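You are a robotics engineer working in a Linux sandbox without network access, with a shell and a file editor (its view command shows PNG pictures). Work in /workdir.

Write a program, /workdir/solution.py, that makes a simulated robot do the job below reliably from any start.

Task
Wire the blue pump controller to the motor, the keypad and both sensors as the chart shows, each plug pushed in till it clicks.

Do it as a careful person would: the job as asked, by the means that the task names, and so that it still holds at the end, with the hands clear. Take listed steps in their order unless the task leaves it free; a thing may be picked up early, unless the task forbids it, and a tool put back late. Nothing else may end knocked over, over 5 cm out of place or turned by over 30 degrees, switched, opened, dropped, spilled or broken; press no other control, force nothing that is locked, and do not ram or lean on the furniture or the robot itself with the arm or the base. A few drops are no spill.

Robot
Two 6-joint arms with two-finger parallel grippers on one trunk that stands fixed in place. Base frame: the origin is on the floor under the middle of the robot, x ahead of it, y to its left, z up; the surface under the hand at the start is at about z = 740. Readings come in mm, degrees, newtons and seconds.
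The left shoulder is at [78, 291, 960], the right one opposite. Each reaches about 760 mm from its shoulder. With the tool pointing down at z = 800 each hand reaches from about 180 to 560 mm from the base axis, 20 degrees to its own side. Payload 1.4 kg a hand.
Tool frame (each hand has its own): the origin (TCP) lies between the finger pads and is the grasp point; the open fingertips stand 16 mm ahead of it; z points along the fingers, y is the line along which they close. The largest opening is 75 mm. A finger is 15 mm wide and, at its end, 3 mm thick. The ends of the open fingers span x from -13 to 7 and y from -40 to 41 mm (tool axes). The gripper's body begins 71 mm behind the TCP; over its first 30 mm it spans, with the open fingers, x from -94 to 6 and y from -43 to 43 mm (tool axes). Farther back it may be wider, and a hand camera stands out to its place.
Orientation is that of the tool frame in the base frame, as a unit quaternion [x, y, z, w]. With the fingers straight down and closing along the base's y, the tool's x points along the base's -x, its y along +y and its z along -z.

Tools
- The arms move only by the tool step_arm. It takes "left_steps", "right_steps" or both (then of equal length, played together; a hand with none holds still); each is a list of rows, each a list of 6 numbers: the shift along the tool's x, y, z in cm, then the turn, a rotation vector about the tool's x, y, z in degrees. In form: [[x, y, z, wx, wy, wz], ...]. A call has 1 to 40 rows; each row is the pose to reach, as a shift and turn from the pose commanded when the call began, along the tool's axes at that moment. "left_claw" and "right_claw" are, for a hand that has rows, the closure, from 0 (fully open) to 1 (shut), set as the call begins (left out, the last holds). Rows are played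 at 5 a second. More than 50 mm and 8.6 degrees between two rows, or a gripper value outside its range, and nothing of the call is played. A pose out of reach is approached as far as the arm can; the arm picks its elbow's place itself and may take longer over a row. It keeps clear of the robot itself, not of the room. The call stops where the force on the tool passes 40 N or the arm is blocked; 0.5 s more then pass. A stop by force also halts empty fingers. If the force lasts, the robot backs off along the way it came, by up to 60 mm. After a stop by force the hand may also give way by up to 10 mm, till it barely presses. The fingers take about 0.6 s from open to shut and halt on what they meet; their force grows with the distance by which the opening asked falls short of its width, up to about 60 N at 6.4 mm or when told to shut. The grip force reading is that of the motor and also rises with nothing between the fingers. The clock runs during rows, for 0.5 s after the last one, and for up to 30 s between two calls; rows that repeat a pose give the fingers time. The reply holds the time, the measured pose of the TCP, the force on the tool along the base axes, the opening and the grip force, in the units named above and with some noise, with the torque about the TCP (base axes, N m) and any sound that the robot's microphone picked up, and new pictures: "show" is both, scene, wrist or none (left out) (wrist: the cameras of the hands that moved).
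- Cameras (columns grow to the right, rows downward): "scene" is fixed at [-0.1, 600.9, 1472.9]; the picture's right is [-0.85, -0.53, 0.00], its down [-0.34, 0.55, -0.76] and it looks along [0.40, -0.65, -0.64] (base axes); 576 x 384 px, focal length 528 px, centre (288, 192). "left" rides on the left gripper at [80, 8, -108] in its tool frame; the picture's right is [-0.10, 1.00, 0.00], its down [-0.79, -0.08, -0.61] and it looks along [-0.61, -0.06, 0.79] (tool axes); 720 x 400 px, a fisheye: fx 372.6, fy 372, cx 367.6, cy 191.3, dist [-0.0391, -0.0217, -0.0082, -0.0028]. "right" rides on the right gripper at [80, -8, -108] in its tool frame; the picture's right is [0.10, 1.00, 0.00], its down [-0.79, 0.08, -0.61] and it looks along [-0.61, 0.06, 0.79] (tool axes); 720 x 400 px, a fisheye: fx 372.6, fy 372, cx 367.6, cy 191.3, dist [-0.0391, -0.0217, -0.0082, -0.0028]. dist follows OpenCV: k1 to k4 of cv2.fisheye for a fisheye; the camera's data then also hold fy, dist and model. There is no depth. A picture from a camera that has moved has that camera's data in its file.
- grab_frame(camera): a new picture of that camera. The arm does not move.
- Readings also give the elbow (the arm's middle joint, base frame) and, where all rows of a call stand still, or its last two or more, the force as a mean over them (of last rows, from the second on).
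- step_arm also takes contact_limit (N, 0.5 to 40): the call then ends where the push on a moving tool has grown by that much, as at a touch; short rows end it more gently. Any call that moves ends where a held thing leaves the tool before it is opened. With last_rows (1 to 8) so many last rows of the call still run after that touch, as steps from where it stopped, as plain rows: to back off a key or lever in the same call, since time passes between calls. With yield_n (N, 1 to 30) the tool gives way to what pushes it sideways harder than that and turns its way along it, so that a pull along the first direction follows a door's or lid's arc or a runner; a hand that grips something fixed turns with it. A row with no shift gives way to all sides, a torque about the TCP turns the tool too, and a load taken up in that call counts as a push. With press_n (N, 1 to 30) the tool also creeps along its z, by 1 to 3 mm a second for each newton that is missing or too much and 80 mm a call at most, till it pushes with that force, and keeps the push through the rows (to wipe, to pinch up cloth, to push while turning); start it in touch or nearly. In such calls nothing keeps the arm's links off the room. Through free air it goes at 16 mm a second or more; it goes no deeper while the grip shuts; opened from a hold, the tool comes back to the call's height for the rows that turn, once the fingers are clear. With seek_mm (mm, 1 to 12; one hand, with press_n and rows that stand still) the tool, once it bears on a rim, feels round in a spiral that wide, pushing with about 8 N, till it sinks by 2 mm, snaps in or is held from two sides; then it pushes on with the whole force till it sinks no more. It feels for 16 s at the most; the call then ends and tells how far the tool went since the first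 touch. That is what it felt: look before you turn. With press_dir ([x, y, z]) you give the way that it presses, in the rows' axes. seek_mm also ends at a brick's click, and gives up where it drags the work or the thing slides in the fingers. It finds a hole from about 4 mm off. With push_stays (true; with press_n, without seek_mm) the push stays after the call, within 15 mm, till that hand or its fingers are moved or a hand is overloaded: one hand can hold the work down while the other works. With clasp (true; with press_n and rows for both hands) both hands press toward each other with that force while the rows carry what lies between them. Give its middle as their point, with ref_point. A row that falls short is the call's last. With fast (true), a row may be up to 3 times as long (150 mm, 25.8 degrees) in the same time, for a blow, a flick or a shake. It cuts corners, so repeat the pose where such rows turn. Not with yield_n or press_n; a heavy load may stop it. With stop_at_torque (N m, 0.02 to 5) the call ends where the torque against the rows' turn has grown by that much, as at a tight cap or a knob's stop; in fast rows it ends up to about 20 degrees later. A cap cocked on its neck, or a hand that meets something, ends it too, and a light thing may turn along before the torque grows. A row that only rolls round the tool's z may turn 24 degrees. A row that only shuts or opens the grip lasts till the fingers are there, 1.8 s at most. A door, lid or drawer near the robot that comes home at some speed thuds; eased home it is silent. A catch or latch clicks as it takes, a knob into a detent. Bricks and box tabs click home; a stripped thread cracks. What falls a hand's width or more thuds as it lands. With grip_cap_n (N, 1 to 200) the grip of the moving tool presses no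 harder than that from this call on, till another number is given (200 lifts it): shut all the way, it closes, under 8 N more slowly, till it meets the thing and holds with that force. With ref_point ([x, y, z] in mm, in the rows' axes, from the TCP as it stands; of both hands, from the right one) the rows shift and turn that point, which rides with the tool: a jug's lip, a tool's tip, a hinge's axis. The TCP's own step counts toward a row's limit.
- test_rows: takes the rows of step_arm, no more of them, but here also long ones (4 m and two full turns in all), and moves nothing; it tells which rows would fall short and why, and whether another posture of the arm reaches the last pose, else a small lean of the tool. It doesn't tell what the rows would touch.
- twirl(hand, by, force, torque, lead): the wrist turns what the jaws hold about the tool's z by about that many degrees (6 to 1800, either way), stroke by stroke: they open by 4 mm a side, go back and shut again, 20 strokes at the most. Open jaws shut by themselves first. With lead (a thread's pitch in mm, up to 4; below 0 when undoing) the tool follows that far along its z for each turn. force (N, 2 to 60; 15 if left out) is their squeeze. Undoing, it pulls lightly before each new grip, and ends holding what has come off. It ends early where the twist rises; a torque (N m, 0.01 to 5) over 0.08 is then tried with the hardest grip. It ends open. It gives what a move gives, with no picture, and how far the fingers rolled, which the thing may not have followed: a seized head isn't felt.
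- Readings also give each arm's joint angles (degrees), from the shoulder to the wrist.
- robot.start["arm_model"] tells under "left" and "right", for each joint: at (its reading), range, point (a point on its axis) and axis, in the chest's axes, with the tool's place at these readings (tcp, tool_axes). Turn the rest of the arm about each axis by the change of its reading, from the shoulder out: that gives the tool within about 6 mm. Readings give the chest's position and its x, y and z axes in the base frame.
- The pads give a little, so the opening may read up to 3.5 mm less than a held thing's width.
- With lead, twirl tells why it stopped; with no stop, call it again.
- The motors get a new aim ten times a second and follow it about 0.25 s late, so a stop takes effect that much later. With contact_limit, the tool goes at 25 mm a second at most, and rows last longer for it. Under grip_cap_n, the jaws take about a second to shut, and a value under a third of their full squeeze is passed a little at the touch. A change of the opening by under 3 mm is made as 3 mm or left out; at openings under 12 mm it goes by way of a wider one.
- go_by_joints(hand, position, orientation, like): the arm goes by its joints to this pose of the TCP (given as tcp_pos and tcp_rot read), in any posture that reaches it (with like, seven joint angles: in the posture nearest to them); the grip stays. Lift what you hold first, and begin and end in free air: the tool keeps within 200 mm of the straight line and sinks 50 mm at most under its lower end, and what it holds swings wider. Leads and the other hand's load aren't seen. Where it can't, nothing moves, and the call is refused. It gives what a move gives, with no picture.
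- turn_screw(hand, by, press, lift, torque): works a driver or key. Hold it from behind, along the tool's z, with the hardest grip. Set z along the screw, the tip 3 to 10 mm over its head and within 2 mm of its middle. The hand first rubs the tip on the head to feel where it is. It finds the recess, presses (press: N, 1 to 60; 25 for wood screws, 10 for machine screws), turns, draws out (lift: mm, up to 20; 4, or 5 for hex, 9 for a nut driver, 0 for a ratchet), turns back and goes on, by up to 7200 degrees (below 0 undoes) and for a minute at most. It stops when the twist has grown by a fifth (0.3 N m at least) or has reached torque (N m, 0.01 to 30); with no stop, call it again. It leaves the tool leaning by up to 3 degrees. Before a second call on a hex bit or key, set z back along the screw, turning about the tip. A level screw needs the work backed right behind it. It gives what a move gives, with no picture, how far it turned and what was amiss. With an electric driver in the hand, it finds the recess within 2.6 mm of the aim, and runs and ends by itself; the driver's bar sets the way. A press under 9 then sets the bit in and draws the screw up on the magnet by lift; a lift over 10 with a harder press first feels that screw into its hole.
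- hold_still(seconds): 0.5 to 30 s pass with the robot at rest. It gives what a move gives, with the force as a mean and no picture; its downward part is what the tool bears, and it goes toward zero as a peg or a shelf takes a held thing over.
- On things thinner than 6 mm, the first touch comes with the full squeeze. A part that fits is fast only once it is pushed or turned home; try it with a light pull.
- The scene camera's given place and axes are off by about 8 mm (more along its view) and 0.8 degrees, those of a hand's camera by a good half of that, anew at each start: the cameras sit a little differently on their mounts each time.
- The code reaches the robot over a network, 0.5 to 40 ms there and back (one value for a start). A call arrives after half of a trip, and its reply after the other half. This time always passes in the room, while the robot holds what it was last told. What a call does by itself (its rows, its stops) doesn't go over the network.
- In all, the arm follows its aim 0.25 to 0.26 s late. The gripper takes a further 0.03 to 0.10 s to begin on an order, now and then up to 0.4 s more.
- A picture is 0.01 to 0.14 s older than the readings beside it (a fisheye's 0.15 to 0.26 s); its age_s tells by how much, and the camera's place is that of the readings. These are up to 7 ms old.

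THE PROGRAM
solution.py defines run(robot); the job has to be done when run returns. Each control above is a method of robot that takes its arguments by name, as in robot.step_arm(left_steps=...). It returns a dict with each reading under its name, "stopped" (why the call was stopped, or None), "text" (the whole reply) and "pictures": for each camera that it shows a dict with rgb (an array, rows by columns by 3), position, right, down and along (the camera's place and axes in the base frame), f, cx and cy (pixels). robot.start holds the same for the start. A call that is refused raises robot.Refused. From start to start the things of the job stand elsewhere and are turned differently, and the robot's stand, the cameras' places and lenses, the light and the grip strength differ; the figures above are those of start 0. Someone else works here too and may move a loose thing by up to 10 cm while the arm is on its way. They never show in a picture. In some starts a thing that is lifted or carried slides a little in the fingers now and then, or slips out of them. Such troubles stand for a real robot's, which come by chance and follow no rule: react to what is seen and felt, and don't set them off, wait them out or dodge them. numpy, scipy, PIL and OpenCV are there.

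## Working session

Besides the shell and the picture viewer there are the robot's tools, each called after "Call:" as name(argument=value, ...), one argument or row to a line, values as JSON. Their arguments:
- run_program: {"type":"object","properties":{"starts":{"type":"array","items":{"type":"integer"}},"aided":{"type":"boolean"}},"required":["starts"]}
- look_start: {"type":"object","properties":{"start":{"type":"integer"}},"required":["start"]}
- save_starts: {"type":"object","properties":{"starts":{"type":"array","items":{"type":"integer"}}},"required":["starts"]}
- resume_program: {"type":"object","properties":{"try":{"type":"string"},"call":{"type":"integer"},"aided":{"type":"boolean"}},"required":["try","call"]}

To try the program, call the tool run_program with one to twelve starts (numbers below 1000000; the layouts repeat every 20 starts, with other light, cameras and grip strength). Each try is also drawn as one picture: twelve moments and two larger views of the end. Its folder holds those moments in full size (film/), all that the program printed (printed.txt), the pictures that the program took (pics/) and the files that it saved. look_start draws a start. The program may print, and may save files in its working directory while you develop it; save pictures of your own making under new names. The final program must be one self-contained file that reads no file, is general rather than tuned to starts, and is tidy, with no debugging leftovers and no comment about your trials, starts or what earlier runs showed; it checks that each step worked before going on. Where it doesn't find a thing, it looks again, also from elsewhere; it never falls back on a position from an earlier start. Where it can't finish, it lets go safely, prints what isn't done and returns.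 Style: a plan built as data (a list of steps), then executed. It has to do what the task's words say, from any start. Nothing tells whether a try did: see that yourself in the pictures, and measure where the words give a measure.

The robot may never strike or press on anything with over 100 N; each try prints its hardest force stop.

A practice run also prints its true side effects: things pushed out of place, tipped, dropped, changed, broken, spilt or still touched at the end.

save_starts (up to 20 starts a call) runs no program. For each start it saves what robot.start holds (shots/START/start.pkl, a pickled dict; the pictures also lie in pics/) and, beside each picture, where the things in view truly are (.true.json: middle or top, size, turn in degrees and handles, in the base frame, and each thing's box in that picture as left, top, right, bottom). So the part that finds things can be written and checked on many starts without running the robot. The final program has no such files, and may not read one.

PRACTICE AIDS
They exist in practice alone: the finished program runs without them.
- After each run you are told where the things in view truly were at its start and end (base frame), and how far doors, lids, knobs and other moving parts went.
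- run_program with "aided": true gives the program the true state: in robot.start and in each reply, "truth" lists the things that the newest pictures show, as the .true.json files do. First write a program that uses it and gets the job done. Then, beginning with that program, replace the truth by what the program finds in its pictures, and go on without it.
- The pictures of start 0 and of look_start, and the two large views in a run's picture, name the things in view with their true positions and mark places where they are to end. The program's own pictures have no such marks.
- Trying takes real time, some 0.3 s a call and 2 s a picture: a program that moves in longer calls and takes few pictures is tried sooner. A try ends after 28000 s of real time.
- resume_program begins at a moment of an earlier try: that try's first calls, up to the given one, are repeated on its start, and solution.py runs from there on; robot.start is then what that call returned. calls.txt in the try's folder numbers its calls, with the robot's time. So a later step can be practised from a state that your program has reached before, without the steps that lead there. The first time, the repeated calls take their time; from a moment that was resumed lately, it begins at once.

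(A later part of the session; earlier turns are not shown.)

View /workdir/tmp/b.png

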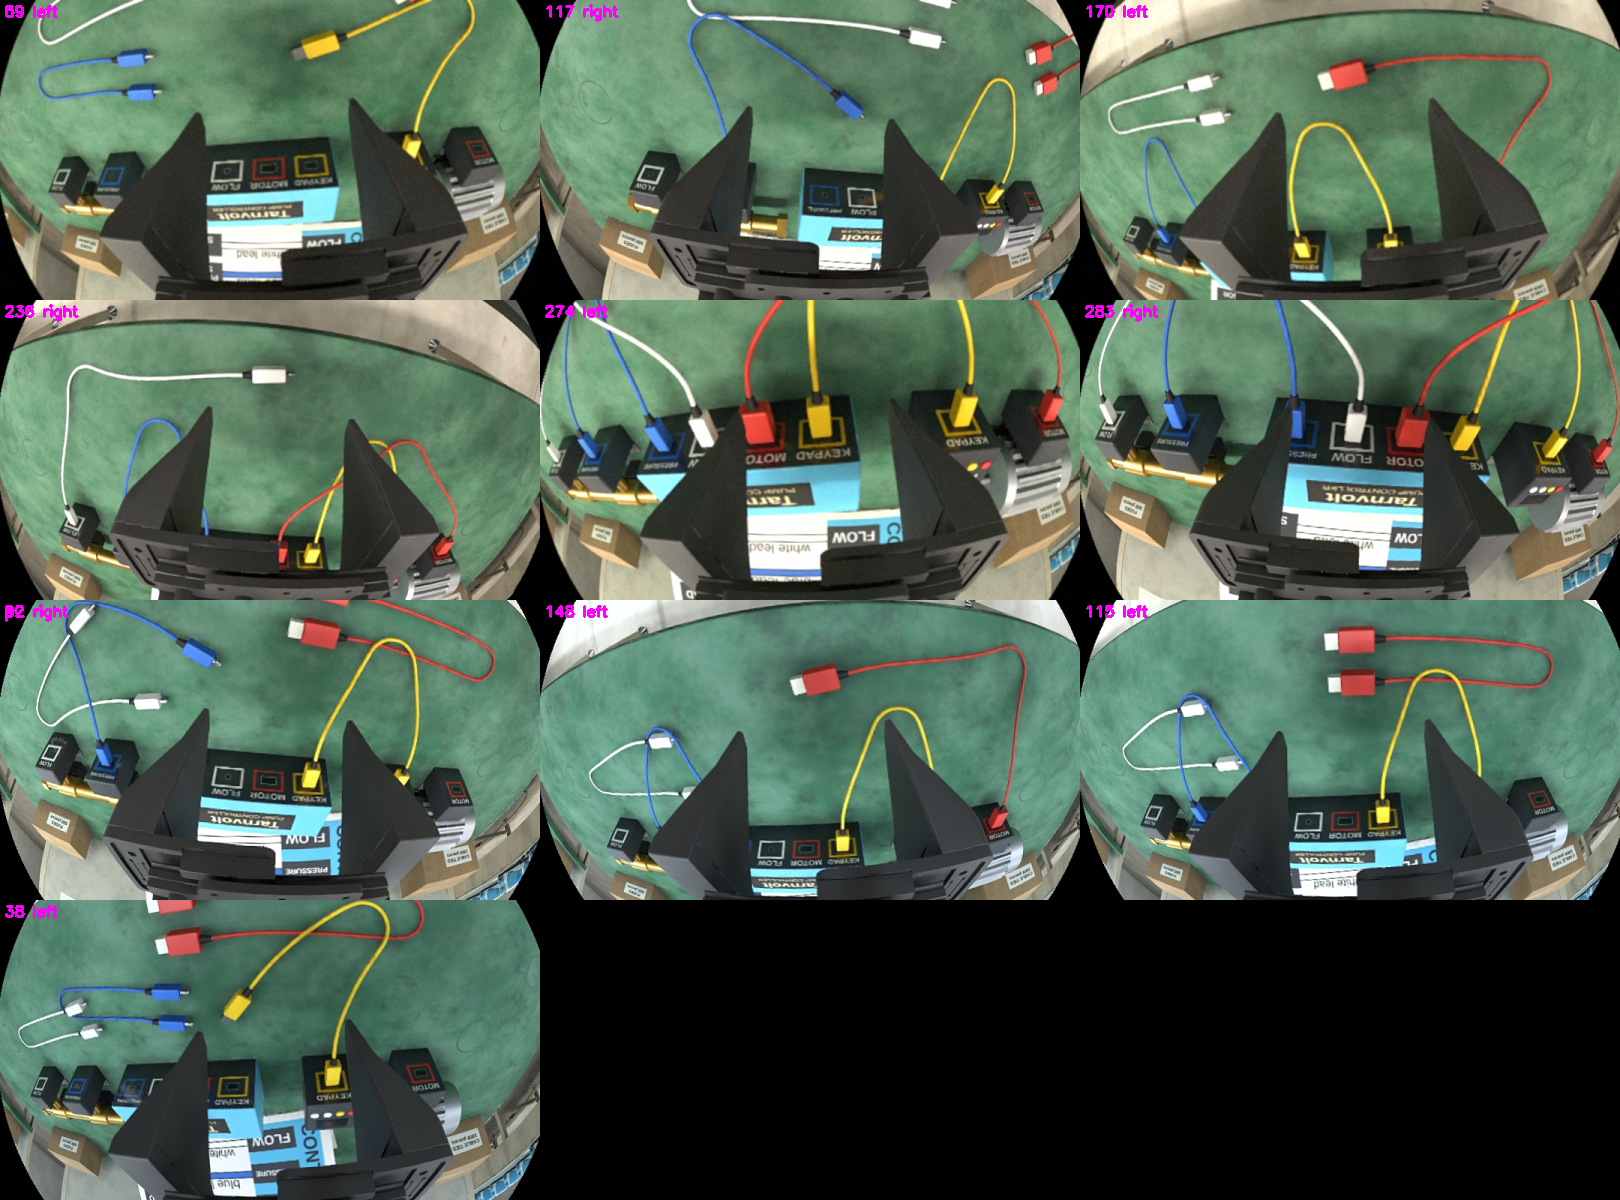

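```bash
cd /workdir && ls -la . src && cat build.sh && wc -l src/* && cat src/a_geom.py
```

```text
.:
total 216
drwxr-xr-x  9 agent agent  4096 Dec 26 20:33 .
drwxr-xr-x 22 root  root   4096 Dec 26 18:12 ..
-rwxr-xr-x  1 agent agent   352 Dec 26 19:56 build.sh
-rw-r--r--  1 agent agent  1588 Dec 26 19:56 dev.py
-rw-r--r--  1 agent agent  2862 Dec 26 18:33 lib0.py
-rw-r--r--  1 agent agent   793 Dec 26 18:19 mont.py
drwxr-xr-x  2 agent agent  4096 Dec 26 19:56 old
drwxr-xr-x  2 agent agent  4096 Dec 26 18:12 pics
-rw-r--r--  1 agent agent   516 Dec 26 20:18 pv.py
drwxr-xr-x 39 agent agent  4096 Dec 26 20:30 runs
drwxr-xr-x 42 agent agent  4096 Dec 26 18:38 shots
-rw-r--r--  1 agent agent 62852 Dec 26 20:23 solution.py
drwxr-xr-x  2 agent agent  4096 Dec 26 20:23 src
drwxr-xr-x  3 agent agent  4096 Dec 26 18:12 start0
-rw-r--r--  1 agent agent   760 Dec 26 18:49 t1.py
-rw-r--r--  1 agent agent  2208 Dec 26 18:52 t10.py
-rw-r--r--  1 agent agent  1418 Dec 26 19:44 t11.py
-rw-r--r--  1 agent agent  1122 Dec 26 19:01 t12.py
-rw-r--r--  1 agent agent  1215 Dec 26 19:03 t13.py
-rw-r--r--  1 agent agent   960 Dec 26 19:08 t14.py
-rw-r--r--  1 agent agent   585 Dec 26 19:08 t15.py
-rw-r--r--  1 agent agent  1294 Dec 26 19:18 t16.py
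-rw-r--r--  1 agent agent   661 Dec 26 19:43 t17.py
-rw-r--r--  1 agent agent  1470 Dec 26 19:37 t18.py
-rw-r--r--  1 agent agent  1225 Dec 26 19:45 t19.py
-rw-r--r--  1 agent agent  3242 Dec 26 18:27 t2.py
-rw-r--r--  1 agent agent   816 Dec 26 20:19 t20.py
-rw-r--r--  1 agent agent   538 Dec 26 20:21 t21.py
-rw-r--r--  1 agent agent  1720 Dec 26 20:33 t22.py
-rw-r--r--  1 agent agent   384 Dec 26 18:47 t3.py
-rw-r--r--  1 agent agent   890 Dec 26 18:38 t4.py
-rw-r--r--  1 agent agent  2055 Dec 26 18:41 t5.py
-rw-r--r--  1 agent agent  1348 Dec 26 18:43 t6.py
-rw-r--r--  1 agent agent  1959 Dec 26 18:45 t7.py
-rw-r--r--  1 agent agent  1286 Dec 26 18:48 t8.py
-rw-r--r--  1 agent agent  3209 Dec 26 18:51 t9.py
drwxr-xr-x  2 agent agent  4096 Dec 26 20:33 tmp
-rw-r--r--  1 agent agent  4189 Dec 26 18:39 vis0.py

src:
total 96
drwxr-xr-x 2 agent agent  4096 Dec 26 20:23 .
drwxr-xr-x 9 agent agent  4096 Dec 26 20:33 ..
-rw-r--r-- 1 agent agent  8378 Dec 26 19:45 a_geom.py
-rw-r--r-- 1 agent agent 12447 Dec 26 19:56 b_things.py
-rw-r--r-- 1 agent agent  8402 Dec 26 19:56 c_arm.py
-rw-r--r-- 1 agent agent  8689 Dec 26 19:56 d_survey.py
-rw-r--r-- 1 agent agent  3169 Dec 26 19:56 e_room.py
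-rw-r--r-- 1 agent agent 18187 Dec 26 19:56 f_job.py
-rw-r--r-- 1 agent agent  1466 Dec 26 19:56 g_plan.py
-rw-r--r-- 1 agent agent   602 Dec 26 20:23 y_exp.py
-rw-r--r-- 1 agent agent  1512 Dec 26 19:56 z_dev.py
#!/bin/bash
# build.sh [final | log.pkl ncalls]
cd /workdir
if [ "$1" = final ]; then cat src/[a-y]_*.py | grep -v '  # dev$' > solution.py
else cat src/[a-z]_*.py > solution.py
 if [ -n "$1" ]; then sed -i "s|^_REPLAY = None|_REPLAY = ('/workdir/runs/$1/log.pkl', $2)|" solution.py; fi
fi
python3 -c "import ast;ast.parse(open('solution.py').read())"
  208 src/a_geom.py
  262 src/b_things.py
  171 src/c_arm.py
  165 src/d_survey.py
   79 src/e_room.py
  355 src/f_job.py
   41 src/g_plan.py
   17 src/y_exp.py
   49 src/z_dev.py
 1347 total
"""Wires the pump controller to the motor, the keypad and both sensors.

The hand cameras find the sockets and, on the way, calibrate the arms against them. Each plug is
found on the mat, taken from behind with a leaning hand, measured in the grip, lined up with its
socket and pushed in till it clicks.

Lengths are in mm, angles in degrees, forces in N. Poses are 4 x 4 matrices.
"""
from dataclasses import dataclass
from functools import cached_property
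from itertools import product

import cv2
import numpy as np
from scipy.ndimage import gaussian_filter1d
from scipy.spatial.transform import Rotation


# ---------------------------------------------------------------- geometry

def pose(position=(0, 0, 0), rotation=None):
    T = np.eye(4)
    T[:3, 3] = position
    if rotation is not None:
        T[:3, :3] = rotation
    return T


def inverse(T):
    return pose(-T[:3, :3].T @ T[:3, 3], T[:3, :3].T)


def apply(T, points):
    return np.asarray(points, float) @ T[:3, :3].T + T[:3, 3]


def turn(x=0.0, y=0.0, z=0.0):
    return pose(rotation=cv2.Rodrigues(np.radians([x, y, z]))[0])


def shift(x=0.0, y=0.0, z=0.0):
    return pose((x, y, z))


def from_vector(v):
    """The pose for a shift and a rotation vector."""
    return shift(*v[:3]) @ turn(*v[3:])


def to_vector(T):
    return np.r_[T[:3, 3], Rotation.from_matrix(T[:3, :3]).as_rotvec(degrees=True)]


def heading(T):
    """The direction of a pose's x axis, seen from above."""
    return float(np.degrees(np.arctan2(T[1, 0], T[0, 0])))


def wrap(angle):
    return (angle + 180) % 360 - 180


def unit(v):
    return v / (np.linalg.norm(v, axis=-1, keepdims=True) + 1e-12)


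def solve(residuals, x, mean, information, scale):
    """One robust Gauss-Newton step under a Gaussian prior. Gives the state and its information."""
    r = residuals(x)
    J = np.array([(residuals(x + 1e-3 * e) - r) / 1e-3 for e in np.eye(len(x))]).T
    w = 1 / (1 + (r / scale) ** 2)
    H = information + J.T @ (J * w[:, None])
    return x - np.linalg.solve(H, J.T @ (w * r) + information @ (x - mean)), H


# ---------------------------------------------------------------- pictures

@dataclass
class Outline:
    """Points on a thing's visible lines, in its own frame. Where width is 0 the line is an edge
    whose colour mix rises toward `across`; else it is a bar of that width, bright in the mix."""
    points: np.ndarray
    along: np.ndarray
    across: np.ndarray
    mix: np.ndarray
    width: np.ndarray

    @staticmethod
    def of(lines):
        """From lines given as (start, end, across, mix, width, number of points)."""
        rows = []
        for a, b, across, mix, width, count in lines:
            way = np.subtract(b, a, dtype=float)
            points = a + np.outer((np.arange(count) + 0.5) / count, way)
            rows.append(np.hstack([points, np.tile([*unit(way), *across, *mix, width], (count, 1))]))
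        rows = np.vstack(rows)
        return Outline(rows[:, :3], rows[:, 3:6], rows[:, 6:9], rows[:, 9:12], rows[:, 12])

    def part(self, chosen):
        return Outline(*(column[chosen] for column in vars(self).values()))


@dataclass
class Match:
    """Where an outline's points were found in a picture."""
    points: np.ndarray
    pixels: np.ndarray
    normals: np.ndarray
    share: float

    def errors(self, picture, T):
        return ((picture.project(apply(T, self.points)) - self.pixels) * self.normals).sum(1)


class Picture:
    """A picture of a hand's fisheye camera. Poses passed in are in the camera's frame."""

    def __init__(self, data):
        self.rgb = np.asarray(data["rgb"], np.float32)
        self.focal = np.array([data["f"], data["fy"]])
        self.centre = np.array([data["cx"], data["cy"]])
        self.dist = np.asarray(data["dist"])
        axes = np.array([data["right"], data["down"], data["along"]]).T
        self.read_pose = pose(data["position"], Rotation.from_matrix(axes).as_matrix())

    @cached_property
    def masks(self):
        return colour_masks(self.rgb)

    @cached_property
    def smooth(self):
        return cv2.GaussianBlur(self.rgb, (0, 0), 1.0)

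    def radius(self, angle):
        k, a = self.dist, angle * angle
        return angle * (1 + a * (k[0] + a * (k[1] + a * (k[2] + a * k[3]))))

    def project(self, points):
        r = np.hypot(points[..., 0], points[..., 1]) + 1e-9
        angle = np.minimum(np.arctan2(r, points[..., 2]), 1.3)
        return points[..., :2] * (self.radius(angle) / r)[..., None] * self.focal + self.centre

    def contains(self, pixels, margin=4):
        size = np.array(self.rgb.shape[1::-1])
        return (((pixels > margin) & (pixels < size - margin)).all(-1)
                & (np.linalg.norm(pixels - self.centre, axis=-1) < 345))

    def sample(self, pixels, image=None, method=cv2.INTER_LINEAR):
        flat = np.ascontiguousarray(pixels, np.float32).reshape(len(pixels), -1, 2)
        image = self.rgb if image is None else image
        values = cv2.remap(image, flat, None, method, borderMode=cv2.BORDER_REPLICATE)
        return values.reshape(pixels.shape[:-1] + image.shape[2:])

    def draw(self, outline, T):
        """An outline's pixels, its normals there and the half widths of its bars."""
        points, R = apply(T, outline.points), T[:3, :3]
        pixels = self.project(points)
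        tangent = self.project(points + 0.1 * outline.along @ R.T) - pixels
        normals = unit(tangent[:, ::-1] * [-1, 1])
        scale = ((self.project(points + 0.1 * outline.across @ R.T) - pixels) * normals).sum(1) * 10
        return pixels, normals * np.sign(scale)[:, None], outline.width * abs(scale) / 2

    def search(self, outline, T, span):
        """The shift in pixels, up to span, at which the outline fits best."""
        pixels, normals, half = self.draw(outline, T)
        steps = np.arange(-span, span + 1.0)
        shifts = np.stack(np.meshgrid(steps, steps), -1).reshape(-1, 2)

        def value(offset):
            at = (pixels + normals * offset[:, None])[:, None] + shifts
            return (self.sample(at, self.smooth) * outline.mix[:, None]).sum(-1)

        above, below = value(half + 2), value(-half - 2)
        response = np.where(half[:, None] > 0, value(half * 0) - np.maximum(above, below), above - below)
        score = np.tanh(response[self.contains(pixels)] / 40).sum(0)
        return shifts[np.argmax(score - 0.02 * np.linalg.norm(shifts, axis=1))]

    def match(self, outline, T, reach, offset=(0, 0), colour=None):
        """Finds the outline's lines within reach pixels of where the pose puts them.
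        With a colour, edges count for little where that colour goes on outside them."""
        pixels, normals, half = self.draw(outline, T)
        pixels = pixels + offset
        step, pad = 0.25, np.ceil(min(half.max(), 12) + 4)
        line = np.arange(-reach - pad, reach + pad + 0.01, step)
        profile = self.sample(pixels[:, None] + normals[:, None] * line[:, None], method=cv2.INTER_CUBIC)
        slope = gaussian_filter1d((profile * outline.mix[:, None]).sum(-1), 3.2, order=1) / step
        places = np.arange(-reach, reach + 0.01, step)
        rows = np.arange(len(pixels))

        def slope_at(at):
            index = np.stack(np.broadcast_arrays((at - line[0]) / step, rows[:, None]), -1)
            return self.sample(index, slope.astype(np.float32))

        flank = np.where(half > 0, np.maximum(half, 1.2), 0)[:, None]
        rise, fall = slope_at(places - flank), -slope_at(places + flank)
        score = np.where(flank > 0, np.sqrt(rise.clip(0) * fall.clip(0)), rise)
        peaks = np.zeros_like(score)
        peaks[:, 1:-1] = score[:, 1:-1] * (score[:, 1:-1] >= np.maximum(score[:, :-2], score[:, 2:]))
        if colour:
            outside = pixels[:, None] + normals[:, None] * (places - 2.5)[:, None]
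            peaks *= 1 - 0.85 * self.sample(outside, self.masks[colour])
        best = peaks.argmax(1)
        found = (peaks.max(1) > 5) & self.contains(pixels) & ((half == 0) | (half > 0.8))
        best = best.clip(1, len(places) - 2)
        a, b, c = (score[rows, best + i] for i in (-1, 0, 1))
        at = places[best] + step * 0.5 * (a - c) / np.minimum(a - 2 * b + c, -1e-6)
        return Match(outline.points[found], (pixels + normals * at[:, None])[found], normals[found],
                     float((found & (abs(at) < 1)).mean()))
```

```bash
cd /workdir && cat src/b_things.py
```

```text
# ---------------------------------------------------------------- the equipment

TABLE = 740.0
SOCKET_HEIGHT = 45.0
PLUG_LENGTH = 32.0              # of a plug's body, without nose and sleeve
SLEEVE_LENGTH = 10.0
CORNER = 2.0                    # radius of a plug's edges


@dataclass(frozen=True)
class Lead:
    width: float
    height: float
    nose: float
    keyed: bool
    plug_mix: tuple
    frame_mix: tuple


LEADS = {
    "red": Lead(22, 16, 12, True, (1, -0.8, -0.2), (1, -0.5, -0.3)),
    "yellow": Lead(16, 14, 12, True, (1, 0, -1), (0.6, 0.5, -0.6)),
    "blue": Lead(14, 14, 9, False, (-0.3, -0.9, 1.2), (-0.5, -0.2, 1)),
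    "white": Lead(14, 14, 9, False, (0.6, -0.2, 0.4), (0.33, 0.33, 0.33)),
}


@dataclass(frozen=True)
class Device:
    sockets: dict               # colour of a socket's frame: its place to the left of the middle
    frame: tuple                # half width and half height of the frames
    foot: float                 # half length of the straight part of the lower front edge
    bulk: tuple                 # its blocks: where each begins behind the front, its half width and its top


DEVICES = {
    "controller": Device({"yellow": 72, "red": 24, "white": -24, "blue": -72}, (16.5, 13.5), 92, ((0, 98, 33),)),
    "motor": Device({"red": 0}, (16.1, 13.1), 20, ((0, 29, 33), (28, 75, 68))),
    "keypad": Device({"yellow": 0}, (16.4, 13.3), 26, ((0, 32, 42),)),
    "pressure sensor": Device({"blue": 0}, (15.8, 12.8), 18, ((0, 24, 36),)),
    "flow sensor": Device({"white": 0}, (15.8, 12.8), 18, ((0, 24, 36),)),
}
FRAME_BAR = 3.0
CONTROLLER_TOP = 31.6           # above the sockets
FOOT = 43.5                     # how far below the sockets the rounded lower edges are seen
MAT_MIX = (-0.3, 1.1, 0)
FINGER_HULL = ((7, -1.5, 18), (7, 5, 18), (-6, -1.5, 18), (7, 28, -38), (-30, 36, -45), (-45, -1.5, -25), (7, -1.5, -50))
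PALM = (6, 0, -45)


def device_outline(name):
    """A device's front; x points into it, and the origin is level with its sockets."""
    device = DEVICES[name]
    (w, h), foot = device.frame, device.foot
    lines = [((0, -foot, -FOOT), (0, foot, -FOOT), (0, 0, -1), MAT_MIX, 0, int(foot / 2.5))]
    if name == "controller":
        lines.append(((0, -foot, CONTROLLER_TOP), (0, foot, CONTROLLER_TOP), (0, 0, 1), (0, 0.5, 0.5), 0, 30))
    for colour, y in device.sockets.items():
        mix = LEADS[colour].frame_mix
        for s in (-1, 1):
            lines.append(((0, y - w + 2.5, s * h), (0, y + w - 2.5, s * h), (0, 0, 1), mix, FRAME_BAR, 12))
            lines.append(((0, y + s * w, 2.5 - h), (0, y + s * w, h - 2.5), (0, 1, 0), mix, FRAME_BAR, 10))
    return Outline.of(lines)


def finger_outline(opening):
    """The ends of both fingers as the hand's camera sees them, in the tool's frame."""
    lines = []
    for s in (-1, 1):
        for a, b, across, count in (((6.15, 0.7, 16), (6.15, 2.5, 16), (0, 0, 1), 5),
                                    ((6.15, 3.2, 14), (6.15, 7.05, -8), (0, s, 0), 14),
                                    ((5.15, 0, 15.5), (-4, 0, 15.7), (0, -s, 0), 7),
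                                    ((-6, 0, 14), (-15, 0, 4), (0, -s, 0), 7)):
            a, b = ((x, s * (opening / 2 + y), z) for x, y, z in (a, b))
            lines.append((a, b, across, MAT_MIX, 0, count))
    return Outline.of(lines)


def plug_corners(colour, inset=0.0):
    lead = LEADS[colour]
    half = np.array([PLUG_LENGTH, lead.width, lead.height]) / 2 - inset
    return np.array([(x, y, z) for x in (-1, 1) for y in (-1, 1) for z in (-1, 1)]) * half


def plug_outline(colour, T):
    """The rim of a plug's body as the camera sees it at the pose T; x points to the nose."""
    eye = inverse(T)[:3, 3]
    corners = plug_corners(colour, CORNER)
    edges = np.array([(i, i + bit) for i in range(8) for bit in (1, 2, 4) if not i & bit])
    a, b = corners[edges.T]
    out = unit(np.cross(a - eye, b - eye))
    out *= np.sign((out * a).sum(1))[:, None]
    on_rim = ((corners - a[:, None]) * out[:, None]).sum(2).max(1) < 1e-6
    counts = np.linalg.norm(np.cross(b - a, unit(a - eye)), axis=1).astype(int).clip(2)
    return Outline.of([(a[i] + CORNER * out[i], b[i] + CORNER * out[i], -out[i], LEADS[colour].plug_mix, 0, counts[i])
                       for i in np.flatnonzero(on_rim)])


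def colourfulness(rgb):
    """How much of each lead's colour the pixels hold."""
    r, g, b = np.moveaxis(rgb, -1, 0)
    low, high = rgb.min(-1), rgb.max(-1)
    return {"red": r - np.maximum(g, b), "yellow": np.minimum(r, g) - b,
            "blue": b - np.maximum(r, 0.8 * g), "white": 1.5 * low - 0.5 * high}


def colour_masks(rgb):
    """The pixels that show each lead's colour, the black of the sleeves and the green mat."""
    rgb = cv2.GaussianBlur(rgb, (0, 0), 0.8)
    r, g, b = np.moveaxis(rgb, -1, 0)
    green = (g > 1.15 * r) & (g > 1.05 * b) & (g > 40)
    mat_r, mat_g, _ = np.median(rgb[green], axis=0) if green.any() else (80, 120, 90)
    low, high = rgb.min(-1), rgb.max(-1)
    pale = 1 - 0.45 * (1 - mat_r / mat_g)
    masks = {"red": (r > 1.5 * g) & (r > 1.45 * b) & (r > 0.4 * mat_g),
             "yellow": (np.minimum(r, g) > 1.4 * b) & (g > 0.66 * r) & (r > 0.9 * g) & (r > 0.7 * mat_g),
             "blue": (b > 1.28 * g) & (b > 1.5 * r) & (b > 0.45 * mat_g),
             "white": (r > pale * g) & (low > 0.76 * high) & (low > 0.7 * mat_g),
             "black": (high < 0.62 * mat_g) & (g < 1.2 * r + 4),
             "mat": (r < pale * g) & (b < 1.05 * g) & (g > 0.4 * mat_g)}
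    return {name: mask.astype(np.float32) for name, mask in masks.items()}


def find_frames(picture, camera):
    """The coloured frames of the sockets in a picture, as (colour, place)."""
    ty, tz = np.meshgrid(np.arange(-24.0, 25), np.arange(-19.0, 20))
    templates = [np.clip(2 - abs(np.maximum(abs(ty) - 16.3, abs(tz - slope * ty) - 13.3)), 0, 1).astype(np.float32)
                 for slope in (-0.1, 0, 0.1)]
    y, z = np.meshgrid(camera[1, 3] - np.arange(-330.0, 330), TABLE + SOCKET_HEIGHT - np.arange(-55.0, 55))
    hits = []
    for x in camera[0, 3] + np.geomspace(130, 400, 26):
        wall = np.stack([np.full_like(y, x), y, z], -1)
        front = picture.sample(picture.project(apply(inverse(camera), wall)))
        for colour, amount in colourfulness(front).items():
            for template in templates:
                likeness = cv2.matchTemplate(amount, template, cv2.TM_CCOEFF_NORMED)
                plain = template - template.mean()
                likeness[cv2.matchTemplate(amount, plain / (plain ** 2).sum(), cv2.TM_CCORR) < 20] = 0
                peaks = (likeness > 0.68) & (likeness == cv2.dilate(likeness, np.ones((15, 15))))
                hits += [(likeness[i, j], colour, wall[i + 19, j + 24]) for i, j in zip(*np.nonzero(peaks))]
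    frames = []
    for _, colour, place in sorted(hits, key=lambda hit: -hit[0]):
        way = unit(place - camera[:3, 3])
        if all(np.linalg.norm(way - unit(other - camera[:3, 3])) > 0.05 for _, other in frames):
            frames.append((colour, place))
    return frames


def fit_plug(picture, colour, parent, guess, spread, span):
    """Fits a plug's body to a picture. `parent` is the pose, seen from the camera, of the frame that
    the guess is given in; `spread` tells how far the guess may be off, in the plug's axes.
    Gives the plug's pose in that frame and the share of its rim that was found there."""
    def seen(x):
        return parent @ guess @ from_vector(x)

    x, information = np.zeros(6), np.diag(1 / np.square(spread, dtype=float))
    offset = picture.search(plug_outline(colour, seen(x)), seen(x), span)
    for turn_number, reach in enumerate((5, 4, 3, 2, 2)):
        first = turn_number == 0
        match = picture.match(plug_outline(colour, seen(x)), seen(x), reach, offset * first, colour)
        if len(match.points) < 8:
            return guess, 0.0
        for scale in (100 if first else 4, 2):
            x, _ = solve(lambda v: match.errors(picture, seen(v)) / 0.7, x, np.zeros(6), information, scale)
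    return guess @ from_vector(x), picture.match(plug_outline(colour, seen(x)), seen(x), 2, colour=colour).share


def body_likeness(picture, colour, T):
    """How well a plug's colour fills its rim, and ends there, at the pose T seen from the camera."""
    rim, inward, _ = picture.draw(plug_outline(colour, T), T)
    margin = 1.5 * max(1, picture.focal[0] / np.linalg.norm(T[:3, 3]))
    inside, outside = (picture.sample(rim + inward * margin * s, picture.masks[colour]).mean() for s in (1, -1))
    return float(inside - outside)


def tail_likeness(picture, colour, T):
    """How well a black sleeve and a cord bear out which end of a plug at T is its rear."""
    behind = np.r_[np.linspace(4, 8, 5), np.linspace(3, 11, 5) + SLEEVE_LENGTH] + PLUG_LENGTH / 2
    pixels = picture.project(apply(T, np.outer(behind, (-1, 0, 0))))
    around = pixels[5:, None] + [(-1, 0), (1, 0), (0, -1), (0, 1)]
    return float(picture.sample(pixels[:5], picture.masks["black"]).mean()
                 + picture.sample(around, picture.masks[colour]).max(1).mean()) / 2


@dataclass
class Plug:
    """A plug that lies on the mat."""
    colour: str
    pose: np.ndarray
    score: float

    @property
    def place(self):
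        return self.pose[:3, 3]

    @property
    def on_edge(self):
        return abs(self.pose[2, 2]) < 0.7


def lying_pose(colour, place, yaw, on_edge):
    lead = LEADS[colour]
    z = TABLE + (lead.width if on_edge else lead.height) / 2
    return shift(place[0], place[1], z) @ turn(z=yaw) @ turn(x=90 * on_edge)


def turned_round(T):
    return shift(*T[:3, 3]) @ turn(z=180) @ shift(*-T[:3, 3]) @ T


def plug_seeds(picture, camera, colour, front):
    """Places on the mat, short of x = front, where a picture shows a patch of a plug's colour and size."""
    lead, cell, (eye_x, eye_y, eye_z) = LEADS[colour], 1.5, camera[:3, 3]
    sight = min(2.2 * (eye_z - TABLE) + 80, 420)
    x, y = np.meshgrid(np.arange(min(eye_x - sight, front - 10), front, cell), np.arange(eye_y - sight, eye_y + sight, cell))
    mat = np.stack([x, y, np.full_like(x, TABLE + lead.height / 2)], -1)
    pixels = picture.project(apply(inverse(camera), mat))
    plan = (picture.sample(pixels, picture.masks[colour]) > 0.5) & picture.contains(pixels) & (np.hypot(x - eye_x, y - eye_y) < sight)
    bodies = cv2.morphologyEx(plan.astype(np.uint8), cv2.MORPH_OPEN, cv2.getStructuringElement(cv2.MORPH_ELLIPSE, (7, 7)))
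    count, labels, stats, _ = cv2.connectedComponentsWithStats(bodies)
    seeds = []
    for label in range(1, count):
        area = stats[label, cv2.CC_STAT_AREA] * cell ** 2
        if 220 < area < 5000:
            patch = mat[labels == label]
            middle = patch.mean(0)
            seeds.append(middle)
            if area > 1.7 * PLUG_LENGTH * lead.width:
                axes = np.linalg.svd(patch - middle, full_matrices=False)[2]
                seeds += [patch[(patch - middle) @ axis * s > 0].mean(0) for axis in axes[:2] for s in (-1, 1)]
    return seeds


def find_plugs(picture, camera, colour, front):
    """The plugs of one colour that a picture shows on the mat, the surest first."""
    view, plugs = inverse(camera), []

    def merit(T):
        corners = picture.project(apply(view @ T, plug_corners(colour, 2.5)))
        return picture.sample(corners, picture.masks[colour]).mean() + tail_likeness(picture, colour, view @ T)

    for seed in plug_seeds(picture, camera, colour, front):
        yaw = max(range(0, 360, 10), key=lambda angle: merit(lying_pose(colour, seed, angle, False)))
        for on_edge in {False, LEADS[colour].keyed}:
            T, share = fit_plug(picture, colour, view, lying_pose(colour, seed, yaw, on_edge),
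                                (6, 1.5, 6, 2, 10, 3) if on_edge else (6, 6, 1.5, 2, 3, 10), 3)
            tail, T = max(((tail_likeness(picture, colour, view @ U), U) for U in (T, turned_round(T))),
                          key=lambda pair: pair[0])
            body = body_likeness(picture, colour, view @ T)
            if share > 0.5 and body > 0.55 and tail > 0.3:
                plugs.append(Plug(colour, T, share + body + 0.5 * tail - 0.1 * on_edge))
    return distinct(plugs)


def distinct(plugs):
    kept = []
    for plug in sorted(plugs, key=lambda p: -p.score):
        if all(np.linalg.norm(plug.place - other.place) > 13 for other in kept):
            kept.append(plug)
    return kept
```

```bash
cd /workdir && cat src/c_arm.py src/d_survey.py
```

```text
# ---------------------------------------------------------------- the arms

JOINTS = [0, 1, 3, 4, 5, 6]                                 # the readings that are real joints
FRICTION = np.array([0.18, 0.72, 0.55, 0.38, 0.36, 0.27])   # how far each joint trails its command
STIFFNESS = np.array([80, 80, 80, 10, 10, 10])              # N m for a radian
MAX_LAG = FRICTION + (0.5, 0.7, 0.7, 1.5, 1.5, 1.0)         # bounds the push of a move that meets something
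PLAY = 0.13                                                 # of the first joint, to either side
MIN_ELBOW = 22.0
FULL_OPENING = 75.0


class Trouble(Exception):
    """A step didn't work."""


def hand_pose(x, y, z, yaw, lean):
    """A tool that points down, leans forward and faces the way yaw."""
    return shift(x, y, z) @ turn(z=yaw) @ turn(y=180 - lean)


def facing(T):
    """The yaw of a tool's pose."""
    return wrap(heading(T) + 180)


def between(start, end, step, angle):
    """Poses along a straight move that begins and ends gently. The hand never faces backward on it."""
    way, swing = end[:3, 3] - start[:3, 3], facing(end) - facing(start)
    tilt = to_vector(inverse(turn(z=swing) @ start) @ end)[3:]
    count = int(np.pi / 2 * max(np.linalg.norm(way) / step, np.linalg.norm([swing, *tilt]) / angle)) + 1
    return [pose(start[:3, 3] + s * way, (turn(z=s * swing) @ start @ turn(*s * tilt))[:3, :3])
            for s in (1 - np.cos(np.linspace(0, np.pi, count + 1)[1:])) / 2]


class Arm:
    """One arm. Poses passed in and out are true ones: the readings corrected by `error`."""

    def __init__(self, robot, side):
        self.robot, self.side, self.sign = robot, side, 1 if side == "left" else -1
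        model, chest = robot.start["arm_model"][side], np.round(robot.start["chest position"])
        self.model_joints = np.array(model["at"])[JOINTS]
        self.limits = np.array(model["range"])[JOINTS]
        self.points = np.array(model["point"])[JOINTS] + chest
        self.axes = unit(np.array(model["axis"])[JOINTS])
        self.model_tool = pose(model["tcp"] + chest, Rotation.from_matrix(np.array(model["tool_axes"]).T).as_matrix())
        self.error = np.zeros(6)        # true joint angles less read ones
        self.play = 0.0
        self.joints = self.model_joints
        self.read(robot.start)
        self.command = self.joints
        self.mount = inverse(self.forward(self.joints)) @ Picture(robot.start["pictures"][side]).read_pose

    def chain(self, joints):
        T, points, axes = np.eye(4), [], []
        for point, axis, angle in zip(self.points, self.axes, joints - self.model_joints):
            points.append(apply(T, point))
            axes.append(T[:3, :3] @ axis)
            link = turn(*(axis * angle))
            link[:3, 3] = point - link[:3, :3] @ point
            T = T @ link
        return T @ self.model_tool, np.array(points), np.array(axes)

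    def forward(self, joints):
        return self.chain(joints)[0]

    def jacobian(self, joints):
        """The tool's shift and turn, in the base's axes, for a degree of each joint."""
        T, points, axes = self.chain(joints)
        return np.vstack([np.radians(np.cross(axes, T[:3, 3] - points)).T, axes.T])

    def joints_for(self, T, near):
        """The joint angles that put the tool at T, or None where it is out of reach."""
        joints = np.array(near, float)
        for _ in range(30):
            now = self.forward(joints)
            miss = np.r_[T[:3, 3] - now[:3, 3], to_vector(T @ inverse(now))[3:]]
            if abs(miss).max() < 1e-3:
                read = joints - self.error
                free = ((read > self.limits[:, 0] + 3) & (read < self.limits[:, 1] - 3)).all()
                return joints if free and read[2] > MIN_ELBOW else None
            change = np.linalg.solve(self.jacobian(joints), miss)
            joints += change * min(1, 15 / abs(change).max())
        return None

    def reaches(self, *poses):
        return all(abs(facing(T)) < 150 and self.joints_for(T, self.model_joints) is not None for T in poses)

    @property
    def true_joints(self):
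        return self.joints + self.error + (self.play, 0, 0, 0, 0, 0)

    @property
    def tool(self):
        return self.forward(self.true_joints)

    @property
    def camera(self):
        return self.tool @ self.mount

    def read(self, reply):
        """Takes in a reply. The tool's place is read finer than the joints, so it refines them."""
        joints = np.array(reply[f"{self.side}_joint angles"])[JOINTS]
        J, miss = self.jacobian(joints)[:3], reply[f"{self.side}_tcp_pos"] - self.forward(joints)[:3, 3]
        joints += J.T @ np.linalg.solve(J @ J.T + 8 * np.eye(3), miss)
        self.play = float(np.clip(self.play - (joints[0] - self.joints[0]), -PLAY, PLAY))
        self.joints, self.reply = joints, reply
        self.opening = reply[f"{self.side}_opening"]
        self.force = np.array(reply.get(f"{self.side}_mean force", reply[f"{self.side}_force"]))

    def send(self, commands, opening=None, look=False, **options):
        """Plays joint commands as rows. With look it gives a picture from the last."""
        if opening is not None:
            options[f"{self.side}_claw"] = float(np.clip(1 - opening / FULL_OPENING, 0, 1))
        path, stretch = [self.command], 3 if options.get("fast") else 1
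        for joints in commands + commands[-1:] * 2 * look:
            way = to_vector(inverse(self.forward(path[-1])) @ self.forward(joints))
            count = int(max(np.linalg.norm(way[:3]) / 45, np.linalg.norm(way[3:]) / 7.5) / stretch) + 1
            path += list(np.linspace(path[-1], joints, count + 1)[1:])
        for first in range(1, len(path), 40):
            part, origin = path[first:first + 40], inverse(self.forward(self.command))
            options[f"{self.side}_steps"] = [(to_vector(origin @ self.forward(joints)) / (10, 10, 10, 1, 1, 1)).tolist()
                                             for joints in part]
            self.read(self.robot.step_arm(show="wrist" if look and first + 40 >= len(path) else "none", **options))
            self.command = part[-1]
            if self.reply["stopped"] or "out of reach" in self.reply["text"]:
                self.command = self.joints
                raise Trouble(f"the {self.side} arm stopped short: {self.reply['stopped'] or 'out of reach'}")
        return Picture(self.reply["pictures"][self.side]) if look else None

    def commands_along(self, poses):
        """Joint commands that lead through the poses, each ahead by what friction holds back."""
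        commands, joints, play = [], self.true_joints, self.play
        lag = np.clip(self.command - self.joints, -MAX_LAG, MAX_LAG)
        for T in poses:
            previous, joints = joints, self.joints_for(T, joints)
            if joints is None:
                raise Trouble(f"the {self.side} arm doesn't reach {T[:3, 3].round()}")
            change = joints - previous
            lag = np.clip(lag + 8 * change, np.minimum(lag, -FRICTION), np.maximum(lag, FRICTION))
            play = float(np.clip(play - 8 * change[0], -PLAY, PLAY))
            commands.append(joints - self.error - (play, 0, 0, 0, 0, 0) + lag)
        return commands

    def move(self, *waypoints, opening=None, step=30, look=False):
        """Goes through the waypoints in straight lines, by at most `step` a row."""
        poses = [self.tool]
        for T in waypoints:
            poses += between(poses[-1], T, step, step / 6)
        return self.send(self.commands_along(poses[1:]), opening, look)

    def windup(self, joints, point, force):
        """By how much the soft joints' commands must lead for a point of the tool to push with a force."""
        T, points, axes = self.chain(joints)
        torques = np.cross(axes, apply(T, point) - points) @ force / 1000
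        return np.degrees(torques / STIFFNESS)

    def miss(self, T):
        return to_vector(inverse(T) @ self.tool)

    def settle(self, T, tolerance):
        """Corrects the tool's place until the readings put it at T."""
        for _ in range(5):
            miss = self.miss(T)
            if np.linalg.norm(miss[:3]) < tolerance and np.linalg.norm(miss[3:]) < tolerance:
                return
            self.move(T, step=6)

    def hold(self, rows=1, opening=None, look=False):
        return self.send([self.command] * rows, opening, look)


# ---------------------------------------------------------------- where things truly are

JOINT_SPREAD = 2.0              # of the joints' errors that stay
SLACK_SPREAD = 0.12             # of those that change as the arm moves
MOUNT_SPREAD = (3, 3, 5.5, 0.3, 0.3, 0.3)
SIGHT = 380.0                   # farther devices are too small in a picture to be measured


def covered(picture, arm, shapes=()):
    """The pixels that the hand covers, or one of the convex shapes, given in the base's frame."""
    fingers = [apply(arm.tool, [(x, s * (arm.opening / 2 + y), z) for x, y, z in FINGER_HULL]) for s in (-1, 1)]
    mask = np.zeros(picture.rgb.shape[:2], np.uint8)
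    for shape in [*fingers, *shapes]:
        rim = picture.project(apply(inverse(arm.camera), shape)).astype(np.int32)
        cv2.fillConvexPoly(mask, cv2.convexHull(rim), 1)
    mask[int(picture.project(apply(inverse(arm.mount), PALM))[1]):] = 1
    return mask


class Survey:
    """A Kalman filter over the devices' places, the arms' joint errors and the cameras' mounts."""

    def __init__(self, arms):
        self.parts, spreads = {}, []
        for key, spread in ([(name, (300, 300, 0.5)) for name in DEVICES]
                            + [((arm.side, part), spread) for arm in arms for part, spread in
                               (("joints", [JOINT_SPREAD] * 6), ("slack", [SLACK_SPREAD] * 6), ("mount", MOUNT_SPREAD))]):
            self.parts[key] = slice(len(spreads), len(spreads) + len(spread))
            spreads += spread
        self.state = np.zeros(len(spreads))
        self.covariance = np.diag(np.square(spreads, dtype=float))
        yaws = [self.parts[name].start + 2 for name in DEVICES]
        self.covariance[np.ix_(yaws, yaws)] += 4.0 ** 2
        self.arms = arms
        self.given_mounts = {arm.side: arm.mount for arm in arms}
        self.last_joints = {arm.side: arm.joints for arm in arms}
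        self.found, self.occupied = set(), set()

    def device(self, name, state=None):
        x, y, yaw = (self.state if state is None else state)[self.parts[name]]
        return shift(x, y, TABLE + SOCKET_HEIGHT) @ turn(z=yaw)

    def socket(self, name, colour):
        """A socket's mouth; x points into it."""
        return self.device(name) @ shift(y=DEVICES[name].sockets[colour])

    def seat(self, name, colour):
        """The pose of a plug that is home."""
        return self.socket(name, colour) @ shift(x=-PLUG_LENGTH / 2)

    def mount(self, arm, state):
        return self.given_mounts[arm.side] @ from_vector(state[self.parts[arm.side, "mount"]])

    def joint_error(self, arm, state):
        return state[self.parts[arm.side, "joints"]] + state[self.parts[arm.side, "slack"]]

    def view(self, arm, state):
        """The base as the arm's camera sees it."""
        joints = arm.true_joints - arm.error + self.joint_error(arm, state)
        return inverse(arm.forward(joints) @ self.mount(arm, state))

    def adopt(self, state, information=None):
        self.state = state
        if information is not None:
            self.covariance = np.linalg.inv(information)
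        for arm in self.arms:
            arm.error, arm.mount = self.joint_error(arm, state), self.mount(arm, state)

    def age(self, arm):
        """Forgets the slack by as much as the arm has moved since its last picture."""
        kept = np.ones(len(self.state))
        kept[self.parts[arm.side, "slack"]] = 0.95 * np.exp(-abs(arm.joints - self.last_joints[arm.side]).max() / 15)
        self.covariance = self.covariance * np.outer(kept, kept) + np.diag((1 - kept ** 2) * SLACK_SPREAD ** 2)
        self.last_joints[arm.side] = arm.joints
        self.adopt(self.state * kept)

    def fit_mount(self, arm, picture):
        """Finds the camera's place on the hand from its view of the fingers. Gives whether it did."""
        outline, part = finger_outline(arm.opening), self.parts[arm.side, "mount"]
        prior, fits = np.diag(1 / np.square(MOUNT_SPREAD)), []

        def tool(v):
            return inverse(self.given_mounts[arm.side] @ from_vector(v))

        for depth in (-10, -5, 0, 5, 10):
            v = np.array([0, 0, depth, 0, 0, 0.0])
            offset = picture.search(outline, tool(v), 30)
            for scales, reach in (((100, 3), 4), ((3, 3), 4), ((3, 3), 3), ((3, 3), 3)):
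                match, offset = picture.match(outline, tool(v), reach, offset), (0, 0)
                for scale in scales if len(match.points) > 10 else ():
                    v, information = solve(lambda u: match.errors(picture, tool(u)) / 0.6, v, 0 * v, prior, scale)
            if match.share > 0.6:
                fits.append((match.share, v, information))
        if fits:
            _, self.state[part], information = max(fits, key=lambda fit: fit[0])
            self.covariance[part, part] = np.linalg.inv(information)
            self.adopt(self.state)
        return bool(fits)

    def discover(self, arm, picture):
        """Picks out devices by their sockets: the controller has four in a row, each other one has one.
        Gives whether the controller was in view."""
        frames = find_frames(picture, arm.camera)
        eye, sockets = arm.camera[:3, 3], DEVICES["controller"].sockets

        def row(seed_colour, seed):
            level = [(colour, place, eye + (place - eye) * (seed[0] - eye[0]) / (place[0] - eye[0]))
                     for colour, place in frames]
            return [("controller", colour, place) for colour, place, at in level
                    if np.linalg.norm(at - seed - (0, sockets[colour] - sockets[seed_colour], 0)) < 14]

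        sightings = max((row(*frame) for frame in frames), key=len, default=[])
        if len(sightings) < 3:
            return False
        middle = np.mean([place[1] - sockets[colour] for _, colour, place in sightings])
        for name, device in DEVICES.items():
            sightings += [(name, colour, place) for colour, place in frames if name != "controller"
                          and colour in device.sockets and abs(place[1] - middle) > 125][:1]
        pixels = picture.project(apply(inverse(arm.camera), [place for _, _, place in sightings]))
        for name, colour, place in sightings:
            if name not in self.found:
                self.state[self.parts[name]][:2] = place[0], place[1] - DEVICES[name].sockets[colour]
                self.found.add(name)

        def errors(state):
            places = [apply(self.device(name, state), (0, DEVICES[name].sockets[colour], 0)) for name, colour, _ in sightings]
            return (picture.project(apply(self.view(arm, state), places)) - pixels).ravel() / 2

        state, prior = self.state, np.linalg.inv(self.covariance)
        for scale in (100, 100, 10, 3):
            state, information = solve(errors, state, self.state, prior, scale)
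        self.adopt(state, information)
        return True

    def refine(self, arm, picture, held=()):
        """Fits the fronts of the known devices to a picture. Gives, for each, the share that was seen."""
        self.age(arm)
        outlines, offsets = {}, {}
        plugs = [apply(self.seat(name, colour), plug_corners(colour, -1.5)) for name, colour in self.occupied]
        hidden = covered(picture, arm, [*plugs, *held])
        for name in sorted(self.found):
            outline, T = device_outline(name), self.view(arm, self.state) @ self.device(name)
            pixels, eye = picture.draw(outline, T)[0], inverse(T)[:3, 3]
            visible = picture.contains(pixels) & (picture.sample(pixels, hidden, cv2.INTER_NEAREST) == 0)
            if visible.sum() > 15 and unit(eye)[0] < -0.45 and np.linalg.norm(eye) < SIGHT:
                outlines[name] = outline.part(visible)
                offsets[name] = picture.search(outlines[name], T, 9)
        state, prior, matches = self.state, np.linalg.inv(self.covariance), {}

        def errors(state):
            view = self.view(arm, state)
            return np.concatenate([match.errors(picture, view @ self.device(name, state)) for name, match in matches.items()])

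        for reach, scales in ((4, (5, 2)), (3, (1.5,)), (2, (1,))):
            view = self.view(arm, state)
            matches = {name: picture.match(outline, view @ self.device(name, state), reach, offsets.pop(name, (0, 0)))
                       for name, outline in outlines.items()}
            if sum(len(match.points) for match in matches.values()) < 15:
                return {}
            for scale in scales:
                state, information = solve(errors, state, self.state, prior, scale)
        self.adopt(state, information)
        return {name: match.share for name, match in matches.items()}
```

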